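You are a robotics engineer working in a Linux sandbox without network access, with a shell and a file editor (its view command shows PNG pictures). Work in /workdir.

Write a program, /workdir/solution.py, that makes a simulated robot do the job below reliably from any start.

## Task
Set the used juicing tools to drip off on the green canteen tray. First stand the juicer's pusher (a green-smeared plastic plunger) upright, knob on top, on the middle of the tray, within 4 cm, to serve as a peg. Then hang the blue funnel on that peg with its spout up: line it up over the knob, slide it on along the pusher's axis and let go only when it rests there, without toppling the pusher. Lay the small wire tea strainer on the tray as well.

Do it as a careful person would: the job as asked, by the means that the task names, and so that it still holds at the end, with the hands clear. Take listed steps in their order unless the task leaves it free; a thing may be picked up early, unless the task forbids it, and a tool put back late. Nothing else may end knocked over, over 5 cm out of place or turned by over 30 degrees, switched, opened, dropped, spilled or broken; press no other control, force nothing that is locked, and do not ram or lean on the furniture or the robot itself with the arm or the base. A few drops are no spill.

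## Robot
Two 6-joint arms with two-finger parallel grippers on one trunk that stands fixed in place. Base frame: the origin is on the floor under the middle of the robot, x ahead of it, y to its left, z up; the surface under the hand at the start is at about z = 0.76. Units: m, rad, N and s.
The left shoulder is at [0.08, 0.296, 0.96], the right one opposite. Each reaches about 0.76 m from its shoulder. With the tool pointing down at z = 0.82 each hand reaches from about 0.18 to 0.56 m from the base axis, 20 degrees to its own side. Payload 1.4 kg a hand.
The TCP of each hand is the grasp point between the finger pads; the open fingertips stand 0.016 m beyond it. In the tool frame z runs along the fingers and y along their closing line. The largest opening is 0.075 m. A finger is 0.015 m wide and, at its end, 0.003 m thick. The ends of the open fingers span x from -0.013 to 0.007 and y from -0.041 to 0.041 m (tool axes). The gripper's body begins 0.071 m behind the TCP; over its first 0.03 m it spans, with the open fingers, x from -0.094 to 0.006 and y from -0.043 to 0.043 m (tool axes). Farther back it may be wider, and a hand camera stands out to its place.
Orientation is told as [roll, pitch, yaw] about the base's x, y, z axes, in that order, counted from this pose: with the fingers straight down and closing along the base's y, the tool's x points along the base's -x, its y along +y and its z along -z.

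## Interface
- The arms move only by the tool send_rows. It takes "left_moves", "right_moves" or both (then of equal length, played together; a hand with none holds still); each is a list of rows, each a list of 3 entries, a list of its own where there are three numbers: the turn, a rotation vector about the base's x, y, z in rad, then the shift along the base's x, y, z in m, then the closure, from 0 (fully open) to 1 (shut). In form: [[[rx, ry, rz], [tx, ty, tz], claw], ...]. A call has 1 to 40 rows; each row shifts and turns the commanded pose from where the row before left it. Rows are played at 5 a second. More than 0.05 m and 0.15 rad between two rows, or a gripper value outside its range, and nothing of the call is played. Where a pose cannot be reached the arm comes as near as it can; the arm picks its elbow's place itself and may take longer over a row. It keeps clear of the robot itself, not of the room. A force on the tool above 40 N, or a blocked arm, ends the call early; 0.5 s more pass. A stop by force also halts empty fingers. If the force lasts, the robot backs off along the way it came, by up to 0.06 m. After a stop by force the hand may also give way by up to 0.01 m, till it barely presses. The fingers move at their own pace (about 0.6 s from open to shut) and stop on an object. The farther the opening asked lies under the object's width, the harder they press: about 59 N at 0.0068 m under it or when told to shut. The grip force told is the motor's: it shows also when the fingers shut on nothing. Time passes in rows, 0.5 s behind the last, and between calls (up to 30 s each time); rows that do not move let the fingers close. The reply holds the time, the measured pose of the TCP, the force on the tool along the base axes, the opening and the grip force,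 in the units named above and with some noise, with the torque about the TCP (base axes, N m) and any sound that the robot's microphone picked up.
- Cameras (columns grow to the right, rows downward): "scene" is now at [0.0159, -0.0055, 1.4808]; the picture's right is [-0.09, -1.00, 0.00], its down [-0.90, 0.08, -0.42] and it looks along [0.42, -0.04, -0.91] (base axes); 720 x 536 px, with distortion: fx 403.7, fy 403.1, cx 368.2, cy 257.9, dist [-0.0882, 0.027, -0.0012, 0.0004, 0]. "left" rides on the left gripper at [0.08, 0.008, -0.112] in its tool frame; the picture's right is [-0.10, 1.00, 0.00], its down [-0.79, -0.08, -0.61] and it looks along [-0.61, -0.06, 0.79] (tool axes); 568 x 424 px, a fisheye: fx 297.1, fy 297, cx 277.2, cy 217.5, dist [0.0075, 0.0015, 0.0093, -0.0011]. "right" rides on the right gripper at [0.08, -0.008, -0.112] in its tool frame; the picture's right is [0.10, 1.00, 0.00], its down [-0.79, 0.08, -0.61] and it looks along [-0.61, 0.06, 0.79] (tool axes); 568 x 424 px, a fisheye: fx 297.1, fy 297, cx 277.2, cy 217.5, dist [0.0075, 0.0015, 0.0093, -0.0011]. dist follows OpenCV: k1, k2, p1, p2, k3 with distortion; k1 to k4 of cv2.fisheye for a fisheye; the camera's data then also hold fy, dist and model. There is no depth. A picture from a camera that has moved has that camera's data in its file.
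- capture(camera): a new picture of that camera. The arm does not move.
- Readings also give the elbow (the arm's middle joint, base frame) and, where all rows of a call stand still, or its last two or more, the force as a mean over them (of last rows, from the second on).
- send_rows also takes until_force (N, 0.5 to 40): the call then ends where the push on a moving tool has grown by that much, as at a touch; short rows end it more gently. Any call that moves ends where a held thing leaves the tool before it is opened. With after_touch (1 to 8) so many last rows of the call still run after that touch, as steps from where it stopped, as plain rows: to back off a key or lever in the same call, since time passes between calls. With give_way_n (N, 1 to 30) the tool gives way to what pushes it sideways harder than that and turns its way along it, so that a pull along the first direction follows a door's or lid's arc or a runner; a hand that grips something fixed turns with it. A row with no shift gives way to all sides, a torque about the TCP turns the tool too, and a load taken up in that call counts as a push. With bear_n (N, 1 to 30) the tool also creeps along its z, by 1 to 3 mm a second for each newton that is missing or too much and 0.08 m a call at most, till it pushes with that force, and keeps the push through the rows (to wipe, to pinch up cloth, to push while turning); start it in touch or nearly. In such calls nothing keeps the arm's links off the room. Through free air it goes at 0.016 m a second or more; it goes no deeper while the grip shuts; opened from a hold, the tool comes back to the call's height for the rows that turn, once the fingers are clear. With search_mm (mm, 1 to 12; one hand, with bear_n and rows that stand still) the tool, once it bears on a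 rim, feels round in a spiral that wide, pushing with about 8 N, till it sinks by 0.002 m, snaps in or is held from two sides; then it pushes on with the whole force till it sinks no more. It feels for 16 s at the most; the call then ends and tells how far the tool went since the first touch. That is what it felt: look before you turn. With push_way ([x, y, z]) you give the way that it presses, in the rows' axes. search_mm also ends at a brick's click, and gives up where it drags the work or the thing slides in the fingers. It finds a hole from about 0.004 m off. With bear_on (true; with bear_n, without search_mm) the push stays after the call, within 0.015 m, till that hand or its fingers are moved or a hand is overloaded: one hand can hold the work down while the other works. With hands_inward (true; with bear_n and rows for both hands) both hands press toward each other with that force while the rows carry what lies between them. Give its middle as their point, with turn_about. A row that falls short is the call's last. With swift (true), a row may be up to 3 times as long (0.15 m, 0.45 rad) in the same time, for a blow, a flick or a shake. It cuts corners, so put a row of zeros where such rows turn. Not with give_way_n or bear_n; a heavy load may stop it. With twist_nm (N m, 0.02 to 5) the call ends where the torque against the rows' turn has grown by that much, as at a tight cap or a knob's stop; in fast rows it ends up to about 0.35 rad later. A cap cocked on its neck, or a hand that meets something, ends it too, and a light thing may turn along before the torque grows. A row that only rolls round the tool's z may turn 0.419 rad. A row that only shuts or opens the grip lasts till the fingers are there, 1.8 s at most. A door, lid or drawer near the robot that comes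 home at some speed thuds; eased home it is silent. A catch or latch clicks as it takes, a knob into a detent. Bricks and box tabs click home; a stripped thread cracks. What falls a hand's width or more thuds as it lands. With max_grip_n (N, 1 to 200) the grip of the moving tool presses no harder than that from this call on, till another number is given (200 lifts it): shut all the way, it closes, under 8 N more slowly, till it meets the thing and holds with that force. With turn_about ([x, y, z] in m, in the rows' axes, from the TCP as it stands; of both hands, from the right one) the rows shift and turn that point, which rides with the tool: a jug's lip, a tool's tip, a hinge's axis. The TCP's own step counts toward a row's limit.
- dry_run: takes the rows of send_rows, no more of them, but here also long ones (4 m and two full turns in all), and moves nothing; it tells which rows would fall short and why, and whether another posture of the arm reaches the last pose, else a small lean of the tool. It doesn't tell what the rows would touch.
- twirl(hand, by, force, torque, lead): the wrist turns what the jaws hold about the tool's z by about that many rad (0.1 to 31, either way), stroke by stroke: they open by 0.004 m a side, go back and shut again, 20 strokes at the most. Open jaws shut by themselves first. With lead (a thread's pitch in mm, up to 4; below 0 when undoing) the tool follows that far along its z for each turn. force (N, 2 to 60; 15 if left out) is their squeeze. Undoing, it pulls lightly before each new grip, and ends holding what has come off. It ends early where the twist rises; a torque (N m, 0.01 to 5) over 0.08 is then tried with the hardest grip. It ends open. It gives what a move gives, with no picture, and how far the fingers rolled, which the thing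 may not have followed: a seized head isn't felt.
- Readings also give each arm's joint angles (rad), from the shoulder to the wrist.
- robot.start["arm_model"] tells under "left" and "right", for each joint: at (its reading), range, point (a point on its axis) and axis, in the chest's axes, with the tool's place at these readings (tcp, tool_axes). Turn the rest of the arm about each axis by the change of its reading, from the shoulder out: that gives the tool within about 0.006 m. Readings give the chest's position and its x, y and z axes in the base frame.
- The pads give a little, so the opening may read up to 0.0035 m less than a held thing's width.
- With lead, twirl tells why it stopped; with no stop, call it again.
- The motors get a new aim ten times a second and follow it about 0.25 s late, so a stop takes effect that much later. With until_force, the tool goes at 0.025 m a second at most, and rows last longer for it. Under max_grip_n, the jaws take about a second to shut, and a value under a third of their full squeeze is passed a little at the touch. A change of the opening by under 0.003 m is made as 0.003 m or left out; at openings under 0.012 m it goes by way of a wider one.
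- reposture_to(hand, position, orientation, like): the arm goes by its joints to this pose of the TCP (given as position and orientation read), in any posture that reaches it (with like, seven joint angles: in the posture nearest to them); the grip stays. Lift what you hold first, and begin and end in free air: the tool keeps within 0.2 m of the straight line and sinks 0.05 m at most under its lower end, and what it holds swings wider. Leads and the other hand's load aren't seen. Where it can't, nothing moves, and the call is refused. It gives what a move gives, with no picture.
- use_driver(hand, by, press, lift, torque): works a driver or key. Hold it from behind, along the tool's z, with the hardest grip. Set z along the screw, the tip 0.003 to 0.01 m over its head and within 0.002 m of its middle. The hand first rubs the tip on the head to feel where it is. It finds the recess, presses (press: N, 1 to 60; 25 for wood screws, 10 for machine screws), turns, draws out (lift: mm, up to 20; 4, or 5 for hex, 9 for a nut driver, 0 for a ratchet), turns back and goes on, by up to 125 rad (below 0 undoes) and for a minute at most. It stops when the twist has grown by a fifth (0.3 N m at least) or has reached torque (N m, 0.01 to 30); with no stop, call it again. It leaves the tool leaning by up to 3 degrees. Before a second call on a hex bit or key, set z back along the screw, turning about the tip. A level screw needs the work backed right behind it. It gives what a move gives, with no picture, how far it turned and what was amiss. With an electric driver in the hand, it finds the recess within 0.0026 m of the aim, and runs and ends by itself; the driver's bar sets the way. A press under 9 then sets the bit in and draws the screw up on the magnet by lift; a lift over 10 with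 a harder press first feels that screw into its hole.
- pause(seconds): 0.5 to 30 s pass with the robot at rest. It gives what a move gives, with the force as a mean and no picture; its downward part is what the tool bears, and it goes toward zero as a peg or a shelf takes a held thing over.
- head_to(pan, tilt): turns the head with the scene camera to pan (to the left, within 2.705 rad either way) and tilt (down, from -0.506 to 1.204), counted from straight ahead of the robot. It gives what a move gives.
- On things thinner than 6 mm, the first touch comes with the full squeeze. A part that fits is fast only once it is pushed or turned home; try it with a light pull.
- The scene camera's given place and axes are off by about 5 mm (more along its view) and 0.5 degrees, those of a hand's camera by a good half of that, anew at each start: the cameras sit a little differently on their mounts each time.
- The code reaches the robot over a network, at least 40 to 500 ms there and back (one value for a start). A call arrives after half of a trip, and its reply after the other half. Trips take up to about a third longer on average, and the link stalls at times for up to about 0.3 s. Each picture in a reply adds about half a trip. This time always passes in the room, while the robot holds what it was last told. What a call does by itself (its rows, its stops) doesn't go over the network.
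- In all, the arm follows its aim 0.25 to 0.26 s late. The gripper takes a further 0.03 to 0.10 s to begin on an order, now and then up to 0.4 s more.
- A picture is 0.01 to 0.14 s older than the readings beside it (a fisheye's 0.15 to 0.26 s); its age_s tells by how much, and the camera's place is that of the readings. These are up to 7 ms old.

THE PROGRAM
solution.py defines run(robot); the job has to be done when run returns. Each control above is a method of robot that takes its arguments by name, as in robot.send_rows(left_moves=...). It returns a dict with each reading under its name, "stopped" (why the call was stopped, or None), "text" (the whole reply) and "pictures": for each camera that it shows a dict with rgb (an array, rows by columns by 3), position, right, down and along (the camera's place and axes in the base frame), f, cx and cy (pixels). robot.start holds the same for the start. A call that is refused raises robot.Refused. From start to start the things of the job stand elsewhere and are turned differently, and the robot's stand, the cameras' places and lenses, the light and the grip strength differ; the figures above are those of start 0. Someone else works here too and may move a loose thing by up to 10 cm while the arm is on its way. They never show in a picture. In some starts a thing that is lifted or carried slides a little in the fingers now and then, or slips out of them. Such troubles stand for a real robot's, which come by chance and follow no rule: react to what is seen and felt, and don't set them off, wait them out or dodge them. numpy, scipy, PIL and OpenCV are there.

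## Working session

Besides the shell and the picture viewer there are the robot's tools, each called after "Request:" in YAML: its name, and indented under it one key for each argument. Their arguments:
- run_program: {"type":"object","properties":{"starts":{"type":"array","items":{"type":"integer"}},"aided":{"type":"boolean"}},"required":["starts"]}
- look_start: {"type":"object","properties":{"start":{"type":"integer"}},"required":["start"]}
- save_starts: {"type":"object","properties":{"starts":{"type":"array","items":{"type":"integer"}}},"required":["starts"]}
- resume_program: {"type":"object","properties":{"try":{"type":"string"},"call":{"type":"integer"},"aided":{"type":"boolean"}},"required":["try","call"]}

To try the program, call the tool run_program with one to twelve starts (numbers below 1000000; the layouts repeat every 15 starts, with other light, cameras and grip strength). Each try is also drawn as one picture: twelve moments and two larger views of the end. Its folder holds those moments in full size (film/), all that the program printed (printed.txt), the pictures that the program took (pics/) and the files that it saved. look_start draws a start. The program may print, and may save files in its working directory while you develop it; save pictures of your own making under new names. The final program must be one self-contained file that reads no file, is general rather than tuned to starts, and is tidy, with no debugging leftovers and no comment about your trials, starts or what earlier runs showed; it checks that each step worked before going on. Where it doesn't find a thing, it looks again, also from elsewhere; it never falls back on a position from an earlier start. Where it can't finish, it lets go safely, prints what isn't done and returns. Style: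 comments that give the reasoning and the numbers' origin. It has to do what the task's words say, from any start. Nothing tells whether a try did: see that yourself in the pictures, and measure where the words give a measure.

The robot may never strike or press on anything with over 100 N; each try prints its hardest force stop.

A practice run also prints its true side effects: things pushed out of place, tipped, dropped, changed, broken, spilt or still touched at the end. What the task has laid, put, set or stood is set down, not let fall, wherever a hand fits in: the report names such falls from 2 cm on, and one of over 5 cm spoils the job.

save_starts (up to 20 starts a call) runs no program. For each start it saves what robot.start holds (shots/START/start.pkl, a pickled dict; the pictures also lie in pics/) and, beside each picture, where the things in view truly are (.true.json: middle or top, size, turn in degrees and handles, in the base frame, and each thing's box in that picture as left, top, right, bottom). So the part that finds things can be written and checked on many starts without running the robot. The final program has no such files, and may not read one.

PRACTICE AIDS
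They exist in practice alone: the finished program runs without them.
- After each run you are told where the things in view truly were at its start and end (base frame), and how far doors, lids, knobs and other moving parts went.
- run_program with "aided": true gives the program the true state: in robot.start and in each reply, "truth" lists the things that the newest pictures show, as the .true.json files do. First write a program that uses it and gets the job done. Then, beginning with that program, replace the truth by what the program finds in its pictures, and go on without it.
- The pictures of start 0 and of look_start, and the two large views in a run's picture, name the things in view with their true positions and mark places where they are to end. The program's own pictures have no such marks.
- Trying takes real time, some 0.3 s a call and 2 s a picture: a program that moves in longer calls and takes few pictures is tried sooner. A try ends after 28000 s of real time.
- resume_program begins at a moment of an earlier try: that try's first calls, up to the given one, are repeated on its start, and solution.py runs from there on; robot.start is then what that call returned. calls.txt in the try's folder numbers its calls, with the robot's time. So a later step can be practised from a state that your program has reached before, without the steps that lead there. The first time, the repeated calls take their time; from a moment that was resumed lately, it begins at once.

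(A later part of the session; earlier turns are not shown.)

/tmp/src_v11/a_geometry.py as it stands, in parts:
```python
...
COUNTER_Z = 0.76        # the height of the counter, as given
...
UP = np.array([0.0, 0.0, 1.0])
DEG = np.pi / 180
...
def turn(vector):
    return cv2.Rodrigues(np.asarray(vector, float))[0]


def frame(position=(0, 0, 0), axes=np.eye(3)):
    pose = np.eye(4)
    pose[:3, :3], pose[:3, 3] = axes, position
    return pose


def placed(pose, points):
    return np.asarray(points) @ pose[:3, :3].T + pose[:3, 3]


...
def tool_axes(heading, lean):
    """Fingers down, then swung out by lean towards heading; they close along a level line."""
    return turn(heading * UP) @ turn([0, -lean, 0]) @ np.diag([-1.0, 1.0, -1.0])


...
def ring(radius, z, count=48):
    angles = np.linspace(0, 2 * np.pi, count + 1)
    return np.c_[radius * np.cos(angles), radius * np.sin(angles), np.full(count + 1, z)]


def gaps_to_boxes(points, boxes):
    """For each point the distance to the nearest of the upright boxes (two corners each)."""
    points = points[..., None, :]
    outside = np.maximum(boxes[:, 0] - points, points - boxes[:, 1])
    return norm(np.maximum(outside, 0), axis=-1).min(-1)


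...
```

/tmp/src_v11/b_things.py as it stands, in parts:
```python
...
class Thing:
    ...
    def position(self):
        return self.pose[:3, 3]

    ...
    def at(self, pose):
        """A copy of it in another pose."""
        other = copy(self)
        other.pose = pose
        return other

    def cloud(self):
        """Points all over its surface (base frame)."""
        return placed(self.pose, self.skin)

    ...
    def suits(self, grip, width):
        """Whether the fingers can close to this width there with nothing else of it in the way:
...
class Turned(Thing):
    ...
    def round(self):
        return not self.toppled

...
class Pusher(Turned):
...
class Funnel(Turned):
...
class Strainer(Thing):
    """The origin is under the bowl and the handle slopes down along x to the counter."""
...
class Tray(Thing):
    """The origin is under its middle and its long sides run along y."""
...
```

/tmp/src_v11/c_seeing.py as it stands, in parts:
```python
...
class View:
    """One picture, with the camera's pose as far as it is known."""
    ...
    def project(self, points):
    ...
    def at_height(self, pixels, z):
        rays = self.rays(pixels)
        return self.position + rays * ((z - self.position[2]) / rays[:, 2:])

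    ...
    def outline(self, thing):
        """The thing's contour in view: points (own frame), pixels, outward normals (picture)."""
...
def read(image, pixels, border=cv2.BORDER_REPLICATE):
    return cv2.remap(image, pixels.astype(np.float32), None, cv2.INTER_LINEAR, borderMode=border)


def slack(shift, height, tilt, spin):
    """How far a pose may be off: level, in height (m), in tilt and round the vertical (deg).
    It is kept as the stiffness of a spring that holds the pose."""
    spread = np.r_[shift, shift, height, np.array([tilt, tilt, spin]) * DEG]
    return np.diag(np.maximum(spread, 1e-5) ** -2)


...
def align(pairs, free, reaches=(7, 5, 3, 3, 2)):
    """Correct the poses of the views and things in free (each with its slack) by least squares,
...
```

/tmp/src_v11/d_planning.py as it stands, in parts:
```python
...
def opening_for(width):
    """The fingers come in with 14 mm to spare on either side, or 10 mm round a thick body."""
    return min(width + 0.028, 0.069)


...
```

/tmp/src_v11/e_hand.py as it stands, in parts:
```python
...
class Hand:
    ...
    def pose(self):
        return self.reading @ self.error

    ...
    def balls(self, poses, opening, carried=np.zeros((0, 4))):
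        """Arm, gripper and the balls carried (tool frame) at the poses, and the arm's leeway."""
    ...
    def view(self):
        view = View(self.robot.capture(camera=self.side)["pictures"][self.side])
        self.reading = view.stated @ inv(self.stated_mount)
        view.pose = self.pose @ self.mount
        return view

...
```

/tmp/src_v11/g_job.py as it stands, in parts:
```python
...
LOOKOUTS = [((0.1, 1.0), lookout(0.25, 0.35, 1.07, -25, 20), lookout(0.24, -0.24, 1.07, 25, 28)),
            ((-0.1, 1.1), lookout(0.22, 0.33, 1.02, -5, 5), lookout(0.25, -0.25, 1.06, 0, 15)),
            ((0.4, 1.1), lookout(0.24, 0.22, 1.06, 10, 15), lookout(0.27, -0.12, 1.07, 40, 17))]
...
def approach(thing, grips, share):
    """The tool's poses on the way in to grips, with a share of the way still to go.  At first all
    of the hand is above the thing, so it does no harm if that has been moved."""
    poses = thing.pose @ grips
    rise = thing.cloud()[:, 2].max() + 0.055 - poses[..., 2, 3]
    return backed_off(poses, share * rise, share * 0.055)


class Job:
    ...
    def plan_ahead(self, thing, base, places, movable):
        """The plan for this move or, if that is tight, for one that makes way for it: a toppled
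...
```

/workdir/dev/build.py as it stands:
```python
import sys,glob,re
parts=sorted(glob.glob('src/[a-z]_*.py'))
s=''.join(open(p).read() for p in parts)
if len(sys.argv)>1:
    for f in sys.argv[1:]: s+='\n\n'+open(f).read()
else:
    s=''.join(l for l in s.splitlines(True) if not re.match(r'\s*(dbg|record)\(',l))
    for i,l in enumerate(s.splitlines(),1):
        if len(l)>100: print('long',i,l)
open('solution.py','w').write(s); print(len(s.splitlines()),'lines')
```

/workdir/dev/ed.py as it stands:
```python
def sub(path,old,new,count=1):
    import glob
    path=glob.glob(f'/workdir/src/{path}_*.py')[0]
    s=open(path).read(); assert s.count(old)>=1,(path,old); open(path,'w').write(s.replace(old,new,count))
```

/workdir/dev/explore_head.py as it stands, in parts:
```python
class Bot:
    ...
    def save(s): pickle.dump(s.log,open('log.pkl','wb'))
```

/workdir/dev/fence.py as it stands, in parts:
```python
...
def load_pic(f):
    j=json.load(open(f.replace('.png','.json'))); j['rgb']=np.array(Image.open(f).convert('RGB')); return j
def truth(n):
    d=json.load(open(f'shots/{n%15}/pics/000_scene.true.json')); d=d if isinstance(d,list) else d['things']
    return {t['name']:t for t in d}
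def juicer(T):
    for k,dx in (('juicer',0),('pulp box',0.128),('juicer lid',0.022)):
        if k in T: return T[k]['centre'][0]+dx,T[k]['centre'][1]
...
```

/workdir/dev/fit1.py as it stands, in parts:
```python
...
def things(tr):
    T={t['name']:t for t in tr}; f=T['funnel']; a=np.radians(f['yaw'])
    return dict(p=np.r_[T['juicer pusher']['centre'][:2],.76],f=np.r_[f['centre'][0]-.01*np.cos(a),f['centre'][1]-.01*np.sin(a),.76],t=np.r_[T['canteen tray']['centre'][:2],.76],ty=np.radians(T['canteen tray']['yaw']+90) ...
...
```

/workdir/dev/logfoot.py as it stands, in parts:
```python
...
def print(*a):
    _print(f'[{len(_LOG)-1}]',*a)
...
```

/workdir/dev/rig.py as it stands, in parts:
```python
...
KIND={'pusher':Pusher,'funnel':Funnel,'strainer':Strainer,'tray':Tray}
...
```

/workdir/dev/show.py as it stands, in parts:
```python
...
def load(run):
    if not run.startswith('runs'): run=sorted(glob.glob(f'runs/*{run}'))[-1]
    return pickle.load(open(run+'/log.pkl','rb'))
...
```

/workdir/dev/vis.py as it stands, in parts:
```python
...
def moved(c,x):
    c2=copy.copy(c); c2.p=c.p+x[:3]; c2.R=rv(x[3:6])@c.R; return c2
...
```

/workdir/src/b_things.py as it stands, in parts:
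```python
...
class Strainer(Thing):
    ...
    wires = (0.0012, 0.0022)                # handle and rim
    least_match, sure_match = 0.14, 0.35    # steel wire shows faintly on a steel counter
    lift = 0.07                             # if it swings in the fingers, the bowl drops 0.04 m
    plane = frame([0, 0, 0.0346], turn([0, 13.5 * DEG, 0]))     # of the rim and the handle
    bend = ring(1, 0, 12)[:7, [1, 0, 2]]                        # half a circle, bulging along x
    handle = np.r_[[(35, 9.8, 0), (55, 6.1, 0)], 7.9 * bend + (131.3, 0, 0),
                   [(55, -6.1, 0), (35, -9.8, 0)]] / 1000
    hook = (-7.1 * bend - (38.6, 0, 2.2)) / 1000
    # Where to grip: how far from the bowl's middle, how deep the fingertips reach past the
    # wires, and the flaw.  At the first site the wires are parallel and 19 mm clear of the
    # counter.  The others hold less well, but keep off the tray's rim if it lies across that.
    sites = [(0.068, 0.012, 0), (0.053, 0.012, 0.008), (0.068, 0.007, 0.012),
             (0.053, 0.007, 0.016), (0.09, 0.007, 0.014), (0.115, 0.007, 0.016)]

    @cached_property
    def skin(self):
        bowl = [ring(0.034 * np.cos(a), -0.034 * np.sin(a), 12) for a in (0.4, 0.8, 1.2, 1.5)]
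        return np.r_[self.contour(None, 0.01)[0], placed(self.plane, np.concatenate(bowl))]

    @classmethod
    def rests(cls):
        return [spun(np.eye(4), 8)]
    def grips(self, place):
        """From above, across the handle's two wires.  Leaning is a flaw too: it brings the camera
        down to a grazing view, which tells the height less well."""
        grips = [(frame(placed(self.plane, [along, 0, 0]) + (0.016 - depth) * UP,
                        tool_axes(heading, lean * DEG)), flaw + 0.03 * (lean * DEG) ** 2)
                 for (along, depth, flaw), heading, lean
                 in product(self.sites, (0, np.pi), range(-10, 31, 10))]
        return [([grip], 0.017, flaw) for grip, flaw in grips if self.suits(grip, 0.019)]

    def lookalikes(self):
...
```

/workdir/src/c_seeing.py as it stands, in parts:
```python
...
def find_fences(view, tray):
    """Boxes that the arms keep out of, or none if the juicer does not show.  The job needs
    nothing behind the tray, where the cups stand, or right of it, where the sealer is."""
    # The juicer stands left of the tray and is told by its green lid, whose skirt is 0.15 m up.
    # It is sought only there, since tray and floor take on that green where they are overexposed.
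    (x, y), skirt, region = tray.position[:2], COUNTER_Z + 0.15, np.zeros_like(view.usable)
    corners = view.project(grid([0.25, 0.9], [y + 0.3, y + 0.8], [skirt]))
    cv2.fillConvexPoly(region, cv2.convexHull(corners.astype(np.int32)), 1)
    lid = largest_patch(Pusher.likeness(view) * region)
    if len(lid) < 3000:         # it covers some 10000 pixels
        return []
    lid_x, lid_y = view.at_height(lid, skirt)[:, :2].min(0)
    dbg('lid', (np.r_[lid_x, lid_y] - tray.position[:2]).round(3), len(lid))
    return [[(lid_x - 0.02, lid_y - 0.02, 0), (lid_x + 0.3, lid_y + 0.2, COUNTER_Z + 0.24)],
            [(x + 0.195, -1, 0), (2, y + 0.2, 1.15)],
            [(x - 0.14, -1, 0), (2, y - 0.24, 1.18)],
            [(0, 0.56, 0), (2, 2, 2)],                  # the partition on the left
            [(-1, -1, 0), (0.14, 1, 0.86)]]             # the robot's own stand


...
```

```bash
cd /workdir && nproc && cat > dev/moved.py <<'EOF'
import os; os.environ['OMP_NUM_THREADS']='1'; os.environ['OPENBLAS_NUM_THREADS']='1'
import sys
ARGS=sys.argv[1:]
src=open('dev/fence.py').read().split("if __name__=='__main__':\n  out")[0]; exec(src)
from multiprocessing import Pool
class R:
    def __init__(s,n): s.start=pickle.load(open(f'shots/{n}/start.pkl','rb'))
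def true_gap(P,j):
    """gap of points to the real juicer (rounded front), pulp handle, latches, cup"""
    x,y,z=(P-[j[0],j[1],0]).T
    r=0.06; q=np.c_[np.abs(x)-(0.15-r),np.abs(y)-(0.079-r)]
    body=norm(np.maximum(q,0),axis=1)+np.minimum(q.max(1),0)-r
    body=np.where(z>0.99,np.hypot(np.maximum(body,0),z-0.99),body)
    boxes=np.array([[(-0.178,-0.028,0.795),(-0.1,0.028,0.82)],[(-0.06,-0.092,0.81),(-0.03,0.092,0.935)]])
    cup=np.hypot(x-0.007,y-0.137)-0.045+np.maximum(z-0.89,0)
    return np.minimum(np.minimum(body,cup),gaps_to_boxes(np.c_[x,y,z],boxes))
def setup(n,rng):
    T=truth(n); job=Job(R(n)); j=juicer(T); t=T['canteen tray']
    def fr(c,yaw,z=COUNTER_Z): return frame([c[0],c[1],z],turn(yaw*DEG*UP))
    tray=Tray(fr(t['centre'],(t['yaw']+180)%180-90))
    s=T['tea strainer']; sp=fr(s['centre'],s['yaw']+180)@frame([-0.0445,0,0])
    job.things.update({Tray:tray,Pusher:Pusher(fr(T['juicer pusher']['centre'],0)),Funnel:Funnel(fr(T['funnel']['centre'],0)),Strainer:Strainer(sp)})
    lid=np.array([j[0]-0.15+0.0033,j[1]-0.081+0.009])+rng.normal(0,0.004,2)
    job.scene.boxes=FENCES(lid,tray)
    for h,g in zip(job.hands,LOOKOUTS[0][1:]): h.reading=h.aim=g
    return job,j
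def FENCES(lid,tray):
    if 'fences' in globals(): return fences(lid,tray)
    (lid_x,lid_y),(x,y)=lid,tray.position[:2]
    return [[(lid_x - 0.02, lid_y - 0.02, 0), (lid_x + 0.3, lid_y + 0.2, COUNTER_Z + 0.24)],
            [(x + 0.195, -1, 0), (2, y + 0.2, 1.15)],[(x - 0.14, -1, 0), (2, y - 0.24, 1.18)],[(0, 0.56, 0), (2, 2, 2)],[(-1, -1, 0), (0.14, 1, 0.86)]]
def one(a):
    n,kind,seed=a; kind=KIND[kind]; rng=np.random.default_rng([n,seed]); job,j=setup(n,rng); th=job.things; tray=th[Tray]
    if kind is not Pusher: th[Pusher].pose=tray.pose@frame(Tray.floor*UP)
    if kind is Strainer: th[Funnel].pose=th[Pusher].pose@frame(Funnel.seat*UP)
    t=th[kind]; p0=t.pose; others=cKDTree(np.concatenate([o.cloud() for o in th.values() if o is not t]))
    for _ in range(200):
        a=rng.uniform(0,2*np.pi); d=rng.uniform(0.05,0.10); c=t.at(p0).cloud().mean(0)*[1,1,0]
        t.pose=frame(c+d*np.array([np.cos(a),np.sin(a),0]),turn(rng.uniform(-15,15)*DEG*UP))@frame(-c)@p0
        P=t.cloud()
        if true_gap(P,j).min()>0.005 and others.query(P)[0].min()>0.008 and P[:,0].min()>j[0]-0.30 and P[:,1].min()>tray.position[1]+0.21 and P[:,1].max()<j[1]+0.26: break
    else: return None
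    got=[]
    job.move=lambda thing,base,places: got.append(job.plan_ahead(thing,base,places,[o for o in th.values() if type(o) is not Tray]))
    {Pusher:job.stand_pusher,Funnel:job.hang_funnel,Strainer:job.lay_strainer}[kind]()
    p=got[0]; real=None
    if p.room>0:
        B=p.hand.balls([approach(p.thing,p.grip,s) for s in (0,0.25,0.6,1)],opening_for(p.width))[0].reshape(-1,4); real=(true_gap(B[:,:3],j)-B[:,3]).min()
    return dict(n=n,kind=kind.name,seed=seed,room=p.room,pose=t.pose,j=j,gap=true_gap(P,j).min(),real=real,detour=p.thing is not None and p.thing is not t,grip=p.grip)
if __name__=='__main__':
    kinds=ARGS[0].split(','); N=int(ARGS[1])
    with Pool(os.cpu_count()) as pool: res=[r for r in pool.map(one,[(n,k,s) for k in kinds for n in range(15) for s in range(N)],1) if r]
    pickle.dump(res,open(ARGS[2],'wb'))
    for k in kinds:
        r=[x for x in res if x['kind']==k]; rooms=np.array([x['room'] for x in r]); real=np.array([x['real'] for x in r if x['real'] is not None])
        print(k,len(r),'none',(rooms<=0).sum(),'tight',((rooms>0)&(rooms<0.005)).sum(),'detours',sum(x['detour'] for x in r),'true gap <5mm',(real<0.005).sum(),'min',real.min().round(4))
        for x in r:
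            if x['room']<=0: print('  ',x['n'],x['seed'],'at',x['pose'][:2,3].round(3),'rel',(x['pose'][:2,3]-x['j']).round(3),'yaw',round(np.arctan2(x['pose'][1,0],x['pose'][0,0])/DEG),'gap',x['gap'].round(3))
EOF
python3 - <<'EOF'
import sys; sys.argv=['x']
exec(open('/workdir/dev/moved.py').read().split("if __name__=='__main__':\n    kinds")[0])
job,j=setup(0,np.random.default_rng(0)); s=job.things[Strainer]; c=placed(inv(s.pose),s.cloud()); print(c.min(0),c.max(0),s.pose[:3,3], s.pose[:3,0], truth(0)['tea strainer'])
import time
for k in KIND:
    if k!='tray':
        t=time.time(); r=one((0,k,0)); print(k,r['room'],r['real'],time.time()-t)
EOF
```

```text
2
[-0.04276246 -0.03363476  0.00091016] [0.13373208 0.03363476 0.04260384] [0.23912157 0.24733066 0.76      ] [ 0.08715574 -0.9961947   0.        ] {'name': 'tea strainer', 'centre': [0.243, 0.203, 0.784], 'size': [0.184, 0.065, 0.047], 'yaw': 95.0, 'tilt': 0, 'foot_top_z': [0.76, 0.807], 'handles': [[0.247, 0.163, 0.774]], 'box': [182, 300, 294, 342]}
pusher 0.04010117333259317 0.0712153538927734 0.43872642517089844
funnel 0.038259936197182424 0.06127412754552021 0.4331655502319336
strainer 0.016439921941328674 0.041093859040318814 1.6523282527923584
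```

```bash
cd /workdir && time python3 dev/moved.py pusher,funnel,strainer 20 /tmp/moved0.pkl
```

```text
pusher 300 none 19 tight 13 detours 0 true gap <5mm 0 min 0.0129
   1 18 at [0.673 0.296] rel [ 0.139 -0.121] yaw 5 gap 0.019
   3 9 at [0.799 0.152] rel [ 0.215 -0.215] yaw -5 gap 0.137
   3 17 at [0.771 0.242] rel [ 0.187 -0.125] yaw -10 gap 0.049
   4 2 at [0.675 0.249] rel [ 0.141 -0.118] yaw 13 gap 0.017
   4 16 at [0.628 0.242] rel [ 0.094 -0.125] yaw 12 gap 0.011
   5 17 at [0.674 0.293] rel [ 0.14  -0.124] yaw 3 gap 0.022
   6 2 at [0.752 0.289] rel [ 0.168 -0.128] yaw -11 gap 0.039
   6 5 at [0.802 0.185] rel [ 0.218 -0.232] yaw 1 gap 0.153
   6 14 at [0.823 0.199] rel [ 0.239 -0.218] yaw 6 gap 0.154
   6 15 at [0.818 0.177] rel [ 0.234 -0.24 ] yaw 12 gap 0.169
   9 16 at [0.568 0.197] rel [ 0.084 -0.12 ] yaw -15 gap 0.006
   10 5 at [0.656 0.298] rel [ 0.122 -0.119] yaw 6 gap 0.01
   10 7 at [0.72 0.33] rel [ 0.186 -0.087] yaw -7 gap 0.023
   10 11 at [0.715 0.298] rel [ 0.181 -0.119] yaw 0 gap 0.04
   10 12 at [0.707 0.336] rel [ 0.173 -0.081] yaw -4 gap 0.009
   10 18 at [0.713 0.322] rel [ 0.179 -0.095] yaw 11 gap 0.022
   12 14 at [0.616 0.194] rel [ 0.032 -0.123] yaw 2 gap 0.009
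   12 16 at [0.589 0.198] rel [ 0.005 -0.119] yaw 5 gap 0.005
   14 10 at [0.677 0.266] rel [ 0.193 -0.101] yaw 3 gap 0.037
funnel 300 none 0 tight 0 detours 0 true gap <5mm 0 min 0.0385
strainer 300 none 50 tight 39 detours 7 true gap <5mm 18 min -0.0083
   1 1 at [0.357 0.276] rel [-0.177 -0.141] yaw 94 gap 0.027
   1 2 at [0.359 0.287] rel [-0.175 -0.13 ] yaw 107 gap 0.031
   1 3 at [0.366 0.312] rel [-0.168 -0.105] yaw 99 gap 0.019
   1 9 at [0.398 0.249] rel [-0.136 -0.168] yaw 105 gap 0.015
   1 12 at [0.364 0.284] rel [-0.17  -0.133] yaw 99 gap 0.025
   1 13 at [0.342 0.303] rel [-0.192 -0.114] yaw 90 gap 0.022
   1 14 at [0.358 0.263] rel [-0.176 -0.154] yaw 94 gap 0.026
   3 8 at [0.407 0.212] rel [-0.177 -0.155] yaw 95 gap 0.03
   3 13 at [0.41  0.184] rel [-0.174 -0.183] yaw 91 gap 0.028
   3 17 at [0.391 0.215] rel [-0.193 -0.152] yaw 76 gap 0.007
   3 18 at [0.417 0.18 ] rel [-0.167 -0.187] yaw 99 gap 0.039
   4 2 at [0.318 0.421] rel [-0.216  0.054] yaw -75 gap 0.014
   4 3 at [0.318 0.404] rel [-0.216  0.037] yaw -85 gap 0.007
   5 3 at [0.357 0.293] rel [-0.177 -0.124] yaw 103 gap 0.026
   5 4 at [0.398 0.235] rel [-0.136 -0.182] yaw 99 gap 0.009
   5 9 at [0.362 0.26 ] rel [-0.172 -0.157] yaw 103 gap 0.034
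   5 10 at [0.324 0.271] rel [-0.21  -0.146] yaw 78 gap 0.026
   5 13 at [0.353 0.293] rel [-0.181 -0.124] yaw 92 gap 0.023
   5 19 at [0.345 0.305] rel [-0.189 -0.112] yaw 93 gap 0.021
   6 1 at [0.394 0.269] rel [-0.19  -0.148] yaw 98 gap 0.035
   6 3 at [0.37  0.344] rel [-0.214 -0.073] yaw 75 gap 0.02
   6 5 at [0.393 0.306] rel [-0.191 -0.111] yaw 88 gap 0.02
   6 6 at [0.397 0.317] rel [-0.187 -0.1  ] yaw 91 gap 0.018
   6 12 at [0.385 0.309] rel [-0.199 -0.108] yaw 73 gap 0.006
   6 14 at [0.416 0.32 ] rel [-0.168 -0.097] yaw 93 gap 0.016
   6 15 at [0.412 0.298] rel [-0.172 -0.119] yaw 99 gap 0.022
   6 18 at [0.404 0.29 ] rel [-0.18  -0.127] yaw 101 gap 0.027
   7 15 at [0.27  0.161] rel [-0.214 -0.156] yaw 81 gap 0.032
   8 0 at [0.306 0.162] rel [-0.178 -0.155] yaw 82 gap 0.005
   8 6 at [0.281 0.187] rel [-0.203 -0.13 ] yaw 89 gap 0.029
   8 10 at [0.274 0.195] rel [-0.21  -0.122] yaw 91 gap 0.035
   8 11 at [0.273 0.184] rel [-0.211 -0.133] yaw 80 gap 0.027
   8 18 at [0.309 0.182] rel [-0.175 -0.135] yaw 93 gap 0.024
   10 0 at [0.347 0.268] rel [-0.187 -0.149] yaw 99 gap 0.035
   10 7 at [0.33  0.293] rel [-0.204 -0.124] yaw 82 gap 0.024
   10 19 at [0.344 0.256] rel [-0.19  -0.161] yaw 78 gap 0.009
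   11 4 at [0.342 0.234] rel [-0.192 -0.133] yaw 97 gap 0.031
   11 5 at [0.356 0.21 ] rel [-0.178 -0.157] yaw 99 gap 0.033
   11 9 at [0.372 0.191] rel [-0.162 -0.176] yaw 93 gap 0.017
   12 0 at [0.374 0.209] rel [-0.21  -0.108] yaw 88 gap 0.03
   12 1 at [0.403 0.234] rel [-0.181 -0.083] yaw 84 gap 0.012
   12 2 at [0.403 0.224] rel [-0.181 -0.093] yaw 96 gap 0.016
   12 8 at [0.424 0.184] rel [-0.16  -0.133] yaw 106 gap 0.026
   12 9 at [0.368 0.208] rel [-0.216 -0.109] yaw 89 gap 0.036
   13 2 at [0.35  0.214] rel [-0.184 -0.153] yaw 92 gap 0.03
   13 6 at [0.376 0.161] rel [-0.158 -0.206] yaw 98 gap 0.038
   13 18 at [0.328 0.237] rel [-0.206 -0.13 ] yaw 76 gap 0.019
   14 5 at [0.279 0.428] rel [-0.205  0.061] yaw -89 gap 0.012
   14 9 at [0.282 0.453] rel [-0.202  0.086] yaw -79 gap 0.016
   14 15 at [0.283 0.459] rel [-0.201  0.092] yaw -80 gap 0.017
real	7m18.417s
user	13m34.832s
sys	0m49.974s
```

```bash
cd /workdir && cat > dev/juicer.py <<'EOF'
import sys
ARGS=sys.argv[1:]
exec(open('dev/fence.py').read().split("if __name__=='__main__':\n  out")[0])
r='runs/035_start134/pics/'; j=np.array([0.484,0.367])
tray=Tray(frame([0.39,-0.14,0.76])); st=Strainer(frame([0.293,0.398,0.76],turn(266*DEG*UP))@frame([-0.0445,0,0])); fu=Funnel(frame([0.4,-0.152,0.8515]))
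def rr(hx,hy,rad,z,cx=0):
    arc=ring(rad,z,40); c=[arc[10*i:10*i+11]+np.r_[(np.array([hx,hy])-rad)*s+j+[cx,0],0] for i,s in enumerate([(1,1),(-1,1),(-1,-1),(1,-1)])]
    return np.concatenate(c+[c[0][:1]])
def box(lo,hi):
    lo=np.r_[j,0]+lo; hi=np.r_[j,0]+hi
    return [np.array([[lo[0],lo[1],z],[hi[0],lo[1],z],[hi[0],hi[1],z],[lo[0],hi[1],z],[lo[0],lo[1],z]]) for z in (lo[2],hi[2])]
R_=float(ARGS[0])
lines=[(rr(0.15,0.0775,R_,0.765),(255,0,0)),(rr(0.15,0.0775,R_,0.905),(255,255,0)),(rr(0.127,0.081,R_,0.94,-0.022),(0,255,255))]+[(l,(255,0,255)) for l in box((-0.1775,-0.026,0.80),(-0.15,0.026,0.814))]
ims=[]
fs=sorted(glob.glob(r+'*.png'))
for f,roi in [(r+'215_left.png',(220,90,470,360)),(r+'214_scene.png',(40,110,290,380)),(r+ARGS[1],eval(ARGS[2]))]:
    P=load_pic(f); V=View(P)
    free={V:slack(0.01,0.01,3,3) if 'scene' not in f else slack(0.005,0.008,.5,.5)}
    align([(V,tray)],free,(45,45,20,8,8,4)); align([(V,tray),(V,st),(V,fu)],free,(12,6,4,3,2))
    k=3; im=cv2.resize(P['rgb'],None,fx=k,fy=k,interpolation=cv2.INTER_CUBIC)
    for l,c in lines:
        pts=np.concatenate([np.linspace(a,b,6) for a,b in zip(l,l[1:])]); cv2.polylines(im,[((V.project(pts)+.5)*k).astype(np.int32)],False,c,1)
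    for t in (st,tray):
        for p in V.outline(t)[1]: cv2.circle(im,tuple(((p+.5)*k).astype(int)),1,(0,255,0),-1)
    ims.append(im[roi[1]*k:roi[3]*k,roi[0]*k:roi[2]*k])
Image.fromarray(np.hstack(ims)).save('dev/m.png')
EOF
ls runs/035_start134/pics/*left.png | tail -9 | tr '\n' ' '; python3 dev/juicer.py 0.07 $(basename $(ls runs/035_start134/pics/*left.png | tail -2 | head -1)) "(250,60,420,330)"
```

```text
runs/035_start134/pics/156_left.png runs/035_start134/pics/164_left.png runs/035_start134/pics/171_left.png runs/035_start134/pics/179_left.png runs/035_start134/pics/187_left.png runs/035_start134/pics/193_left.png runs/035_start134/pics/201_left.png runs/035_start134/pics/209_left.png runs/035_start134/pics/215_left.png 
```

View /workdir/dev/m.png

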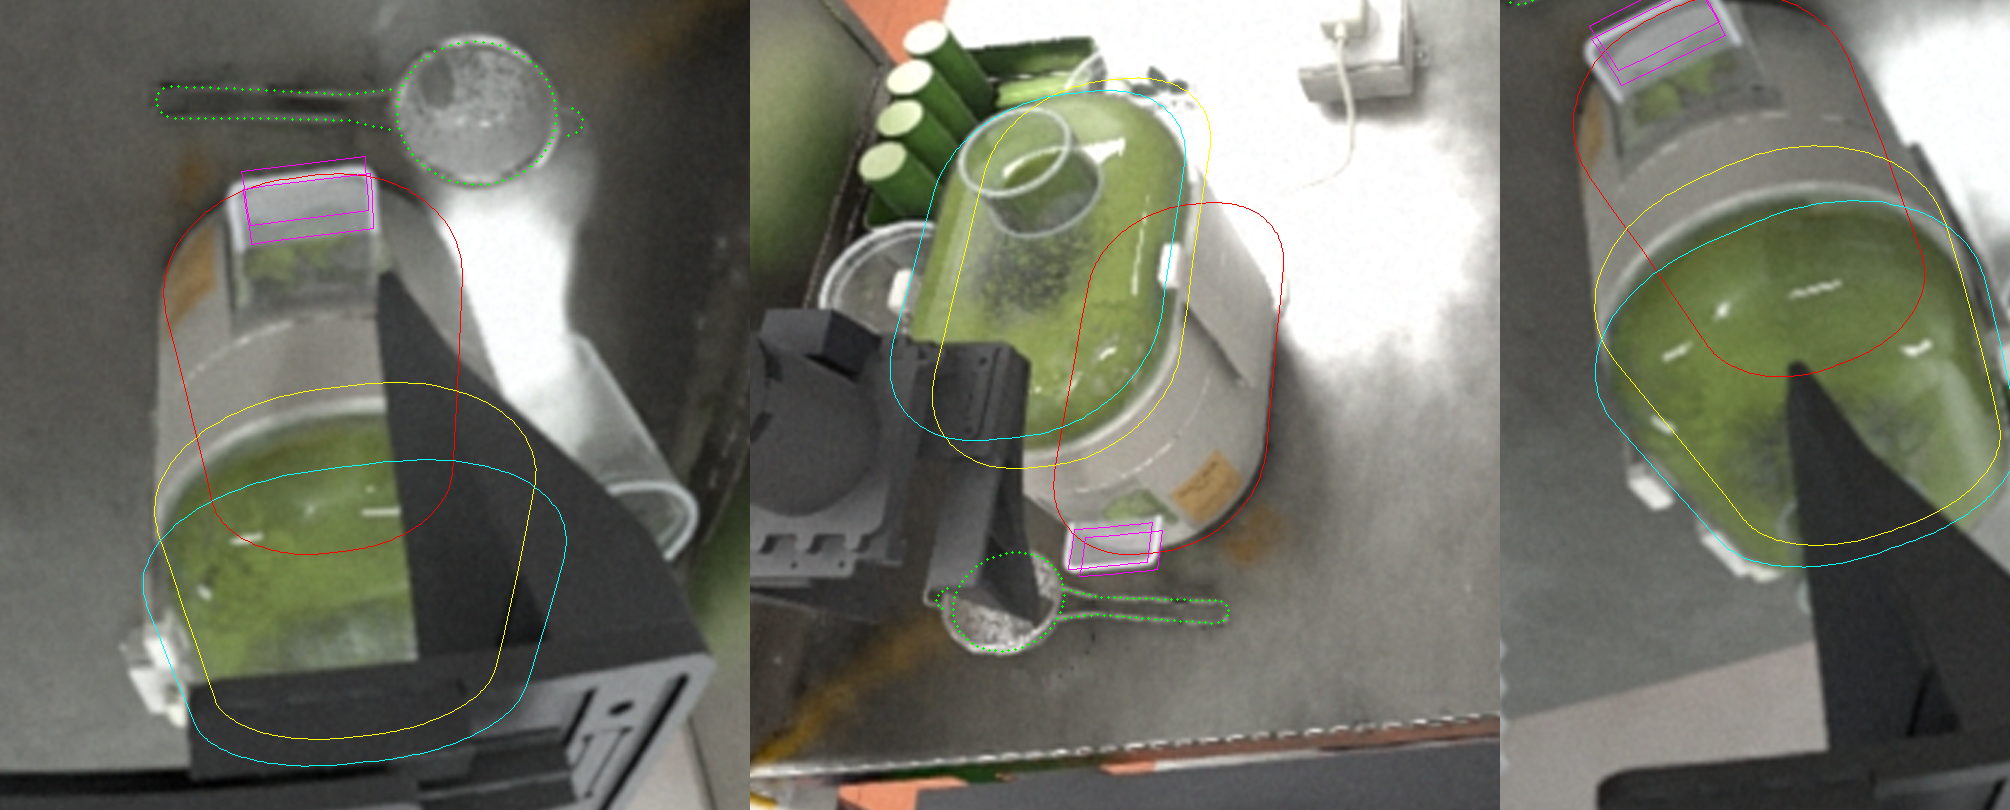

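```bash
cd /workdir && cat > dev/moved2.py <<'EOF'
import sys
A2=sys.argv[1:]
exec(open('dev/moved.py').read().split("if __name__=='__main__':\n    kinds")[0])
_tg=true_gap
def true_gap2(P,j):
    x,y,z=(P-[j[0],j[1],0]).T
    r=0.072; q=np.c_[np.abs(x+0.022)-(0.128-r),np.abs(y)-(0.079-r)]
    body=norm(np.maximum(q,0),axis=1)+np.minimum(q.max(1),0)-r
    body=np.where(z>0.99,np.hypot(np.maximum(body,0),z-0.99),body)
    boxes=np.array([[(-0.178,-0.028,0.795),(-0.1,0.028,0.82)],[(-0.06,-0.092,0.81),(-0.03,0.092,0.935)]])
    cup=np.minimum(np.hypot(x-0.007,y-0.137),np.hypot(x-0.159,y))-0.045+np.maximum(z-0.89,0)
    return np.minimum(np.minimum(body,cup),gaps_to_boxes(np.c_[x,y,z],boxes))
def redo(x):
    rng=np.random.default_rng([x['n'],x['seed']]); job,j=setup(x['n'],rng); th=job.things; tray=th[Tray]; kind=KIND[x['kind']]
    if kind is not Pusher: th[Pusher].pose=tray.pose@frame(Tray.floor*UP)
    if kind is Strainer: th[Funnel].pose=th[Pusher].pose@frame(Funnel.seat*UP)
    t=th[kind]; t.pose=x['pose']; got=[]
    job.move=lambda thing,base,places: got.append(job.plan_ahead(thing,base,places,[o for o in th.values() if type(o) is not Tray]))
    {Pusher:job.stand_pusher,Funnel:job.hang_funnel,Strainer:job.lay_strainer}[kind]()
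    p=got[0]; real=None
    if p.room>0:
        B=p.hand.balls([approach(p.thing,p.grip,s) for s in (0,0.25,0.6,1)],opening_for(p.width))[0].reshape(-1,4); real=(true_gap2(B[:,:3],j)-B[:,3]).min()
    return dict(x,room=p.room,real=real,grip=p.grip,detour=p.thing is not None and p.thing is not t,gap=true_gap2(t.cloud(),j).min())
def report(res,verbose=True):
    for k in ('pusher','funnel','strainer'):
        r=[x for x in res if x['kind']==k]
        if not r: continue
        rooms=np.array([x['room'] for x in r]); real=np.array([x['real'] for x in r if x['real'] is not None])
        print(k,len(r),'none',(rooms<=0).sum(),'tight',((rooms>0)&(rooms<0.005)).sum(),'detours',sum(x['detour'] for x in r),'true gap <5mm',(real<0.005).sum(),'min',real.min().round(4),flush=True)
        for x in r:
            if x['room']<=0 and verbose: print('  ',x['n'],x['seed'],'at',x['pose'][:2,3].round(3),'rel',(x['pose'][:2,3]-x['j']).round(3),'yaw',round(np.arctan2(x['pose'][1,0],x['pose'][0,0])/DEG),'gap',x['gap'].round(3))
hard=[x for x in pickle.load(open('/tmp/moved0.pkl','rb')) if x['room']<0.005 or x['real']<0.008]
if __name__=='__main__':
  for M in map(float,A2):
    def fences(lid,tray):
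        (x,y)=tray.position[:2]; c=np.array(lid)+[0.078,0.072]; top=COUNTER_Z+0.24
        b=[[(c[0]-dx,c[1]-dy,0),(c[0]+0.093+dx,c[1]+dy,top)] for dx,dy,_ in ring(0.081+M,0,32)[1:8]]
        b+=[[(c[0]-0.109-M,c[1]-0.03-M,0),(c[0],c[1]+0.03+M,0.82+M)],[(c[0]+0.009-M,c[1]-0.092-M,0),(c[0]+0.039+M,c[1],0.935+M)],[(c[0]+0.02,c[1]-0.045-M,0),(c[0]+0.28,c[1]+0.2,0.9)]]
        return b+[[(x + 0.195, -1, 0), (2, y + 0.2, 1.15)],[(x - 0.14, -1, 0), (2, y - 0.24, 1.18)],[(0, 0.56, 0), (2, 2, 2)],[(-1, -1, 0), (0.14, 1, 0.86)]]
    with Pool(2) as pool: res=pool.map(redo,hard,1)
    print('margin',M); report(res,M<0.006); pickle.dump(res,open(f'/tmp/moved_{M}.pkl','wb'))
EOF
time python3 dev/moved2.py 0.012 0.005
```

```text
margin 0.012
pusher 32 none 8 tight 9 detours 0 true gap <5mm 0 min 0.0129
strainer 101 none 23 tight 29 detours 0 true gap <5mm 0 min 0.0058
margin 0.005
pusher 32 none 5 tight 6 detours 0 true gap <5mm 0 min 0.0116
   3 9 at [0.799 0.152] rel [ 0.215 -0.215] yaw -5 gap 0.142
   6 5 at [0.802 0.185] rel [ 0.218 -0.232] yaw 1 gap 0.159
   6 14 at [0.823 0.199] rel [ 0.239 -0.218] yaw 6 gap 0.152
   6 15 at [0.818 0.177] rel [ 0.234 -0.24 ] yaw 12 gap 0.172
   12 16 at [0.589 0.198] rel [ 0.005 -0.119] yaw 5 gap 0.005
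strainer 101 none 13 tight 20 detours 2 true gap <5mm 1 min 0.0042
   1 3 at [0.366 0.312] rel [-0.168 -0.105] yaw 99 gap 0.019
   1 9 at [0.398 0.249] rel [-0.136 -0.168] yaw 105 gap 0.018
   4 2 at [0.318 0.421] rel [-0.216  0.054] yaw -75 gap 0.014
   6 3 at [0.37  0.344] rel [-0.214 -0.073] yaw 75 gap 0.02
   6 6 at [0.397 0.317] rel [-0.187 -0.1  ] yaw 91 gap 0.018
   6 12 at [0.385 0.309] rel [-0.199 -0.108] yaw 73 gap 0.006
   6 14 at [0.416 0.32 ] rel [-0.168 -0.097] yaw 93 gap 0.016
   12 1 at [0.403 0.234] rel [-0.181 -0.083] yaw 84 gap 0.014
   12 2 at [0.403 0.224] rel [-0.181 -0.093] yaw 96 gap 0.016
   14 0 at [0.283 0.457] rel [-0.201  0.09 ] yaw -97 gap 0.029
   14 8 at [0.254 0.426] rel [-0.23   0.059] yaw -76 gap 0.028
   14 9 at [0.282 0.453] rel [-0.202  0.086] yaw -79 gap 0.016
   14 15 at [0.283 0.459] rel [-0.201  0.092] yaw -80 gap 0.017
real	2m58.250s
user	5m23.965s
sys	0m26.339s
```

```bash
cd /workdir && python3 - <<'EOF'
exec(open('/workdir/dev/ed.py').read())
sub('c', '''    lid_x, lid_y = view.at_height(lid, skirt)[:, :2].min(0)
    return [[(lid_x - 0.02, lid_y - 0.02, 0), (lid_x + 0.3, lid_y + 0.2, COUNTER_Z + 0.24)],
            [(x + 0.195, -1, 0), (2, y + 0.2, 1.15)],
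            [(x - 0.14, -1, 0), (2, y - 0.24, 1.18)],
            [(0, 0.56, 0), (2, 2, 2)],                  # the partition on the left
            [(-1, -1, 0), (0.14, 1, 0.86)]]             # the robot's own stand
''', '''    return fences(view.at_height(lid, skirt)[:, :2].min(0), tray)


def fences(lid, tray):
    """The boxes, given the least x and y of the lid's green.

    The juicer's ends are half round, of radius 0.081 m, about two axes 0.093 m apart.  The green
    tells the front axis to about 0.004 m, and three times that is added all round.
    """
    (x, y), axis = tray.position[:2], np.r_[lid + [0.078, 0.072], COUNTER_Z]
    juicer = [[(-dx, -dy, 0), (0.093 + dx, dy, 0.24)] for dx, dy, _ in ring(0.093, 0, 32)[1:8]]
    beside = [[(-0.121, -0.042, 0), (0, 0.042, 0.072)],     # the handle of its pulp box
              [(0.02, -0.057, 0), (0.28, 1, 0.24)],         # the cups behind and left of it
              [(-1, 0.243, 0), (2, 2, 2)]]                  # the partition on the left
    return [*(axis + np.array(juicer + beside)),
            [(x + 0.195, -1, 0), (2, y + 0.2, 1.15)],
            [(x - 0.14, -1, 0), (2, y - 0.24, 1.18)],
            [(-1, -1, 0), (0.14, 1, 0.86)]]                 # the robot's own stand
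''')
sub('b', '''        """From above, across the handle's two wires.  Leaning is a flaw too: it brings the camera
        down to a grazing view, which tells the height less well."""
        grips = [(frame(placed(self.plane, [along, 0, 0]) + (0.016 - depth) * UP,
                        tool_axes(heading, lean * DEG)), flaw + 0.03 * (lean * DEG) ** 2)
                 for (along, depth, flaw), heading, lean
                 in product(self.sites, (0, np.pi), range(-10, 31, 10))]
        return [([grip], 0.017, flaw) for grip, flaw in grips if self.suits(grip, 0.019)]
''', '''        """From above, across the handle's two wires or on the rim.  Leaning is a flaw too: it
        brings the camera down to a grazing view, which tells the height less well."""
        grips = [(frame(placed(self.plane, [along, aside, 0]) + (0.016 - depth) * UP,
                        tool_axes(heading, lean * DEG)), width, flaw + 0.03 * (lean * DEG) ** 2)
                 for (along, aside, width, depth, flaw), heading, lean
                 in product(self.sites, (0, np.pi), range(-10, 31, 10))]
        return [([grip], width, flaw) for grip, width, flaw in grips
                if width < 0.01 or self.suits(grip, 0.019)]
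''')
sub('b', '''    # Where to grip: how far from the bowl's middle, how deep the fingertips reach past the
    # wires, and the flaw.  At the first site the wires are parallel and 19 mm clear of the
    # counter.  The others hold less well, but keep off the tray's rim if it lies across that.
    sites = [(0.068, 0.012, 0), (0.053, 0.012, 0.008), (0.068, 0.007, 0.012),
             (0.053, 0.007, 0.016), (0.09, 0.007, 0.014), (0.115, 0.007, 0.016)]
''', '''    # Where to grip: x and y from the bowl's middle, the width there, how deep the fingertips reach
    # past the wire, and the flaw.  At the first site the handle's wires are parallel and 19 mm
    # clear of the counter.  The next ones hold less well, but keep off the tray's rim if it lies
    # across that.  The last ones, with a finger in the bowl, are for when it lies along a wall.
    sites = [(0.068, 0, 0.017, 0.012, 0), (0.053, 0, 0.017, 0.012, 0.008),
             (0.068, 0, 0.017, 0.007, 0.012), (0.053, 0, 0.017, 0.007, 0.016),
             (0.09, 0, 0.017, 0.007, 0.014), (0.115, 0, 0.017, 0.007, 0.016),
             (0, 0.033, 0.004, 0.012, 0.035), (0, -0.033, 0.004, 0.012, 0.035)]
''')
EOF
cat > dev/rimonly.py <<'EOF'
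Strainer.sites=Strainer.sites[-2:]
_open=Job.open_steps
def _os(s):
    d=_open(s); return {k:v for k,v in d.items() if k==s.lay_strainer} if ONLY else d
Job.open_steps=_os
ONLY=True
EOF
python3 dev/build.py dev/logfoot.py dev/rimonly.py
```

```text
1621 linesTraceback (most recent call last):
  File "<stdin>", line 2, in <module>
  File "<string>", line 4, in sub
AssertionError: ('/workdir/src/c_seeing.py', "    lid_x, lid_y = view.at_height(lid, skirt)[:, :2].min(0)\n    return [[(lid_x - 0.02, lid_y - 0.02, 0), (lid_x + 0.3, lid_y + 0.2, COUNTER_Z + 0.24)],\n            [(x + 0.195, -1, 0), (2, y + 0.2, 1.15)],\n            [(x - 0.14, -1, 0), (2, y - 0.24, 1.18)],\n            [(0, 0.56, 0), (2, 2, 2)],                  # the partition on the left\n            [(-1, -1, 0), (0.14, 1, 0.86)]]             # the robot's own stand\n")
```

Request:
run_program:
  starts: [14,6]
  aided: true

```text
start 14: the program ran to its end; ended at 127 s after 89 calls; force stops 0; side effects: none; picture: runs/036_start14/film.png
truly, at the start (base frame, m): juicer pusher middle [0.648, 0.19, 0.833], turned 89.0 degrees; serving tray top [0.39, -0.14, 0.764], turned -90.0 degrees; funnel middle [0.407, 0.171, 0.822], turned 19.0 degrees; tea strainer middle [0.229, 0.336, 0.784], turned 93.0 degrees; canteen tray middle [0.39, -0.14, 0.771], turned -90.0 degrees; pulp lump middle [0.355, 0.371, 0.792], turned 99.0 degrees; pulp box middle [0.356, 0.367, 0.805], turned -90.0 degrees; cup sealer middle [0.352, -0.507, 0.97], turned -90.0 degrees; left juicer latch middle [0.439, 0.451, 0.89], turned to 0.0 degrees (shut 0.0, open 28.0); pulp lump middle [0.358, 0.351, 0.795], turned 160.0 degrees; sealer drawer middle [0.316, -0.512, 0.822], slid to 0.0 (shut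 0.0, open 0.125); yellow power lead middle [0.395, 0.63, 1.003]; plastic cup middle [0.491, 0.504, 0.823], turned 110.0 degrees; juicer lid middle [0.462, 0.367, 0.947], turned -90.0 degrees; juicer middle [0.484, 0.367, 0.835], turned -90.0 degrees; juicer strainer middle [0.49, 0.361, 0.889], turned -90.0 degrees
truly, at the end (base frame, m): juicer pusher middle [0.648, 0.19, 0.833], turned 89.0 degrees; serving tray top [0.39, -0.14, 0.764], turned -90.0 degrees; funnel middle [0.407, 0.171, 0.822], turned 19.0 degrees; tea strainer middle [0.342, -0.035, 0.788], turned 45.0 degrees; juicer lid middle [0.462, 0.367, 0.947], turned -90.0 degrees; right juicer latch middle [0.439, 0.283, 0.89], turned to 0.0 degrees (shut 0.0, open 28.0); left juicer latch middle [0.439, 0.451, 0.89], turned to 0.0 degrees (shut 0.0, open 28.0); pulp lump middle [0.358, 0.351, 0.795], turned 160.0 degrees; pulp box middle [0.356, 0.367, 0.805], turned -90.0 degrees; pulp lump middle [0.355, 0.371, 0.792], turned 99.0 degrees; film roll middle [0.356, -0.512, 1.152], turned to -0.0 degrees (shut 0.0, open 360.0); juicer strainer middle [0.49, 0.361, 0.889], turned -90.0 degrees; pulp lump middle [0.358, 0.379, 0.78], turned -89.0 degrees; yellow power lead middle [0.395, 0.63, 1.003]; cup sealer middle [0.352, -0.507, 0.97], turned -90.0 degrees; sealer plate middle [0.341, -0.512, 0.944], slid to -0.0 (shut 0.0, open 0.026)
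truly, parts that move: left juicer latch turns from 0 (shut) to 28 (open) degrees: 0 at the start, 0 to 0 on the way, 0 at the end; sealer drawer slides from 0 (shut) to 125 (open) mm: 0 at the start, 0 to 0 on the way, 0 at the end; right juicer latch turns from 0 (shut) to 28 (open) degrees: 0 at the start, 0 to 0 on the way, 0 at the end; film roll turns from 0 (shut) to 360 (open) degrees: -0 at the start, -0 to -0 on the way, -0 at the end; sealer plate slides from 0 (shut) to 26 (open) mm: -0 at the start, -0 to -0 on the way, -0 at the end; tool drawer slides from 0 (shut) to 340 (open) mm: 0 at the start, 0 to 0 on the way, 0 at the end; sealer power switch turns from -10 (shut) to 10 (open) degrees: -10 at the start, -10 to -10 on the way, -10 at the end
[89] Done: all three tools are on the tray.

start 6: the program ran to its end; ended at 126 s after 83 calls; force stops 0; side effects: none; picture: runs/036_start6/film.png
truly, at the start (base frame, m): juicer pusher middle [0.736, 0.2, 0.833], turned 17.0 degrees; serving tray top [0.49, -0.09, 0.764], turned -90.0 degrees; funnel middle [0.508, 0.229, 0.822], turned -32.0 degrees; tea strainer middle [0.329, 0.365, 0.784], turned -93.0 degrees; canteen tray middle [0.49, -0.09, 0.771], turned -90.0 degrees; pulp lump middle [0.455, 0.421, 0.792], turned 99.0 degrees; pulp box middle [0.456, 0.417, 0.805], turned -90.0 degrees; pulp lump middle [0.458, 0.429, 0.78], turned -89.0 degrees; right juicer latch middle [0.539, 0.333, 0.89], turned to 0.0 degrees (shut 0.0, open 28.0); sealer drawer middle [0.416, -0.462, 0.822], slid to 0.0 (shut 0.0, open 0.125); sealer plate middle [0.441, -0.462, 0.944], slid to -0.0 (shut 0.0, open 0.026); cup sealer middle [0.452, -0.457, 0.97], turned -90.0 degrees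; juicer lid middle [0.562, 0.417, 0.947], turned -90.0 degrees; juicer middle [0.584, 0.417, 0.835], turned -90.0 degrees; juicer strainer middle [0.59, 0.411, 0.889], turned -90.0 degrees; tool drawer middle [0.488, 0.25, 0.647], slid to 0.0 (shut 0.0, open 0.34)
truly, at the end (base frame, m): juicer pusher middle [0.736, 0.2, 0.833], turned 17.0 degrees; serving tray top [0.49, -0.09, 0.764], turned -90.0 degrees; funnel middle [0.508, 0.229, 0.822], turned -32.0 degrees; tea strainer middle [0.457, 0.018, 0.788], turned 30.0 degrees; film roll middle [0.456, -0.462, 1.152], turned to -0.0 degrees (shut 0.0, open 360.0); sealer plate middle [0.441, -0.462, 0.944], slid to -0.0 (shut 0.0, open 0.026); cup sealer middle [0.452, -0.457, 0.97], turned -90.0 degrees; right juicer latch middle [0.539, 0.333, 0.89], turned to 0.0 degrees (shut 0.0, open 28.0); juicer lid middle [0.562, 0.417, 0.947], turned -90.0 degrees; pulp lump middle [0.458, 0.401, 0.795], turned 160.0 degrees; sealer power switch middle [0.386, -0.547, 1.006], turned to -10.0 degrees (shut -10.0, open 10.0); pulp lump middle [0.455, 0.421, 0.792], turned 99.0 degrees; pulp box middle [0.456, 0.417, 0.805], turned -90.0 degrees; pulp lump middle [0.459, 0.4, 0.779], turned -39.0 degrees; pulp lump middle [0.458, 0.429, 0.78], turned -89.0 degrees; left juicer latch middle [0.539, 0.501, 0.89], turned to 0.0 degrees (shut 0.0, open 28.0)
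truly, parts that move: right juicer latch turns from 0 (shut) to 28 (open) degrees: 0 at the start, 0 to 0 on the way, 0 at the end; sealer drawer slides from 0 (shut) to 125 (open) mm: 0 at the start, 0 to 0 on the way, 0 at the end; sealer plate slides from 0 (shut) to 26 (open) mm: -0 at the start, -0 to -0 on the way, -0 at the end; tool drawer slides from 0 (shut) to 340 (open) mm: 0 at the start, 0 to 0 on the way, 0 at the end; film roll turns from 0 (shut) to 360 (open) degrees: -0 at the start, -0 to -0 on the way, -0 at the end; sealer power switch turns from -10 (shut) to 10 (open) degrees: -10 at the start, -10 to -10 on the way, -10 at the end; left juicer latch turns from 0 (shut) to 28 (open) degrees: 0 at the start, 0 to 0 on the way, 0 at the end
[83] Done: all three tools are on the tray.
```

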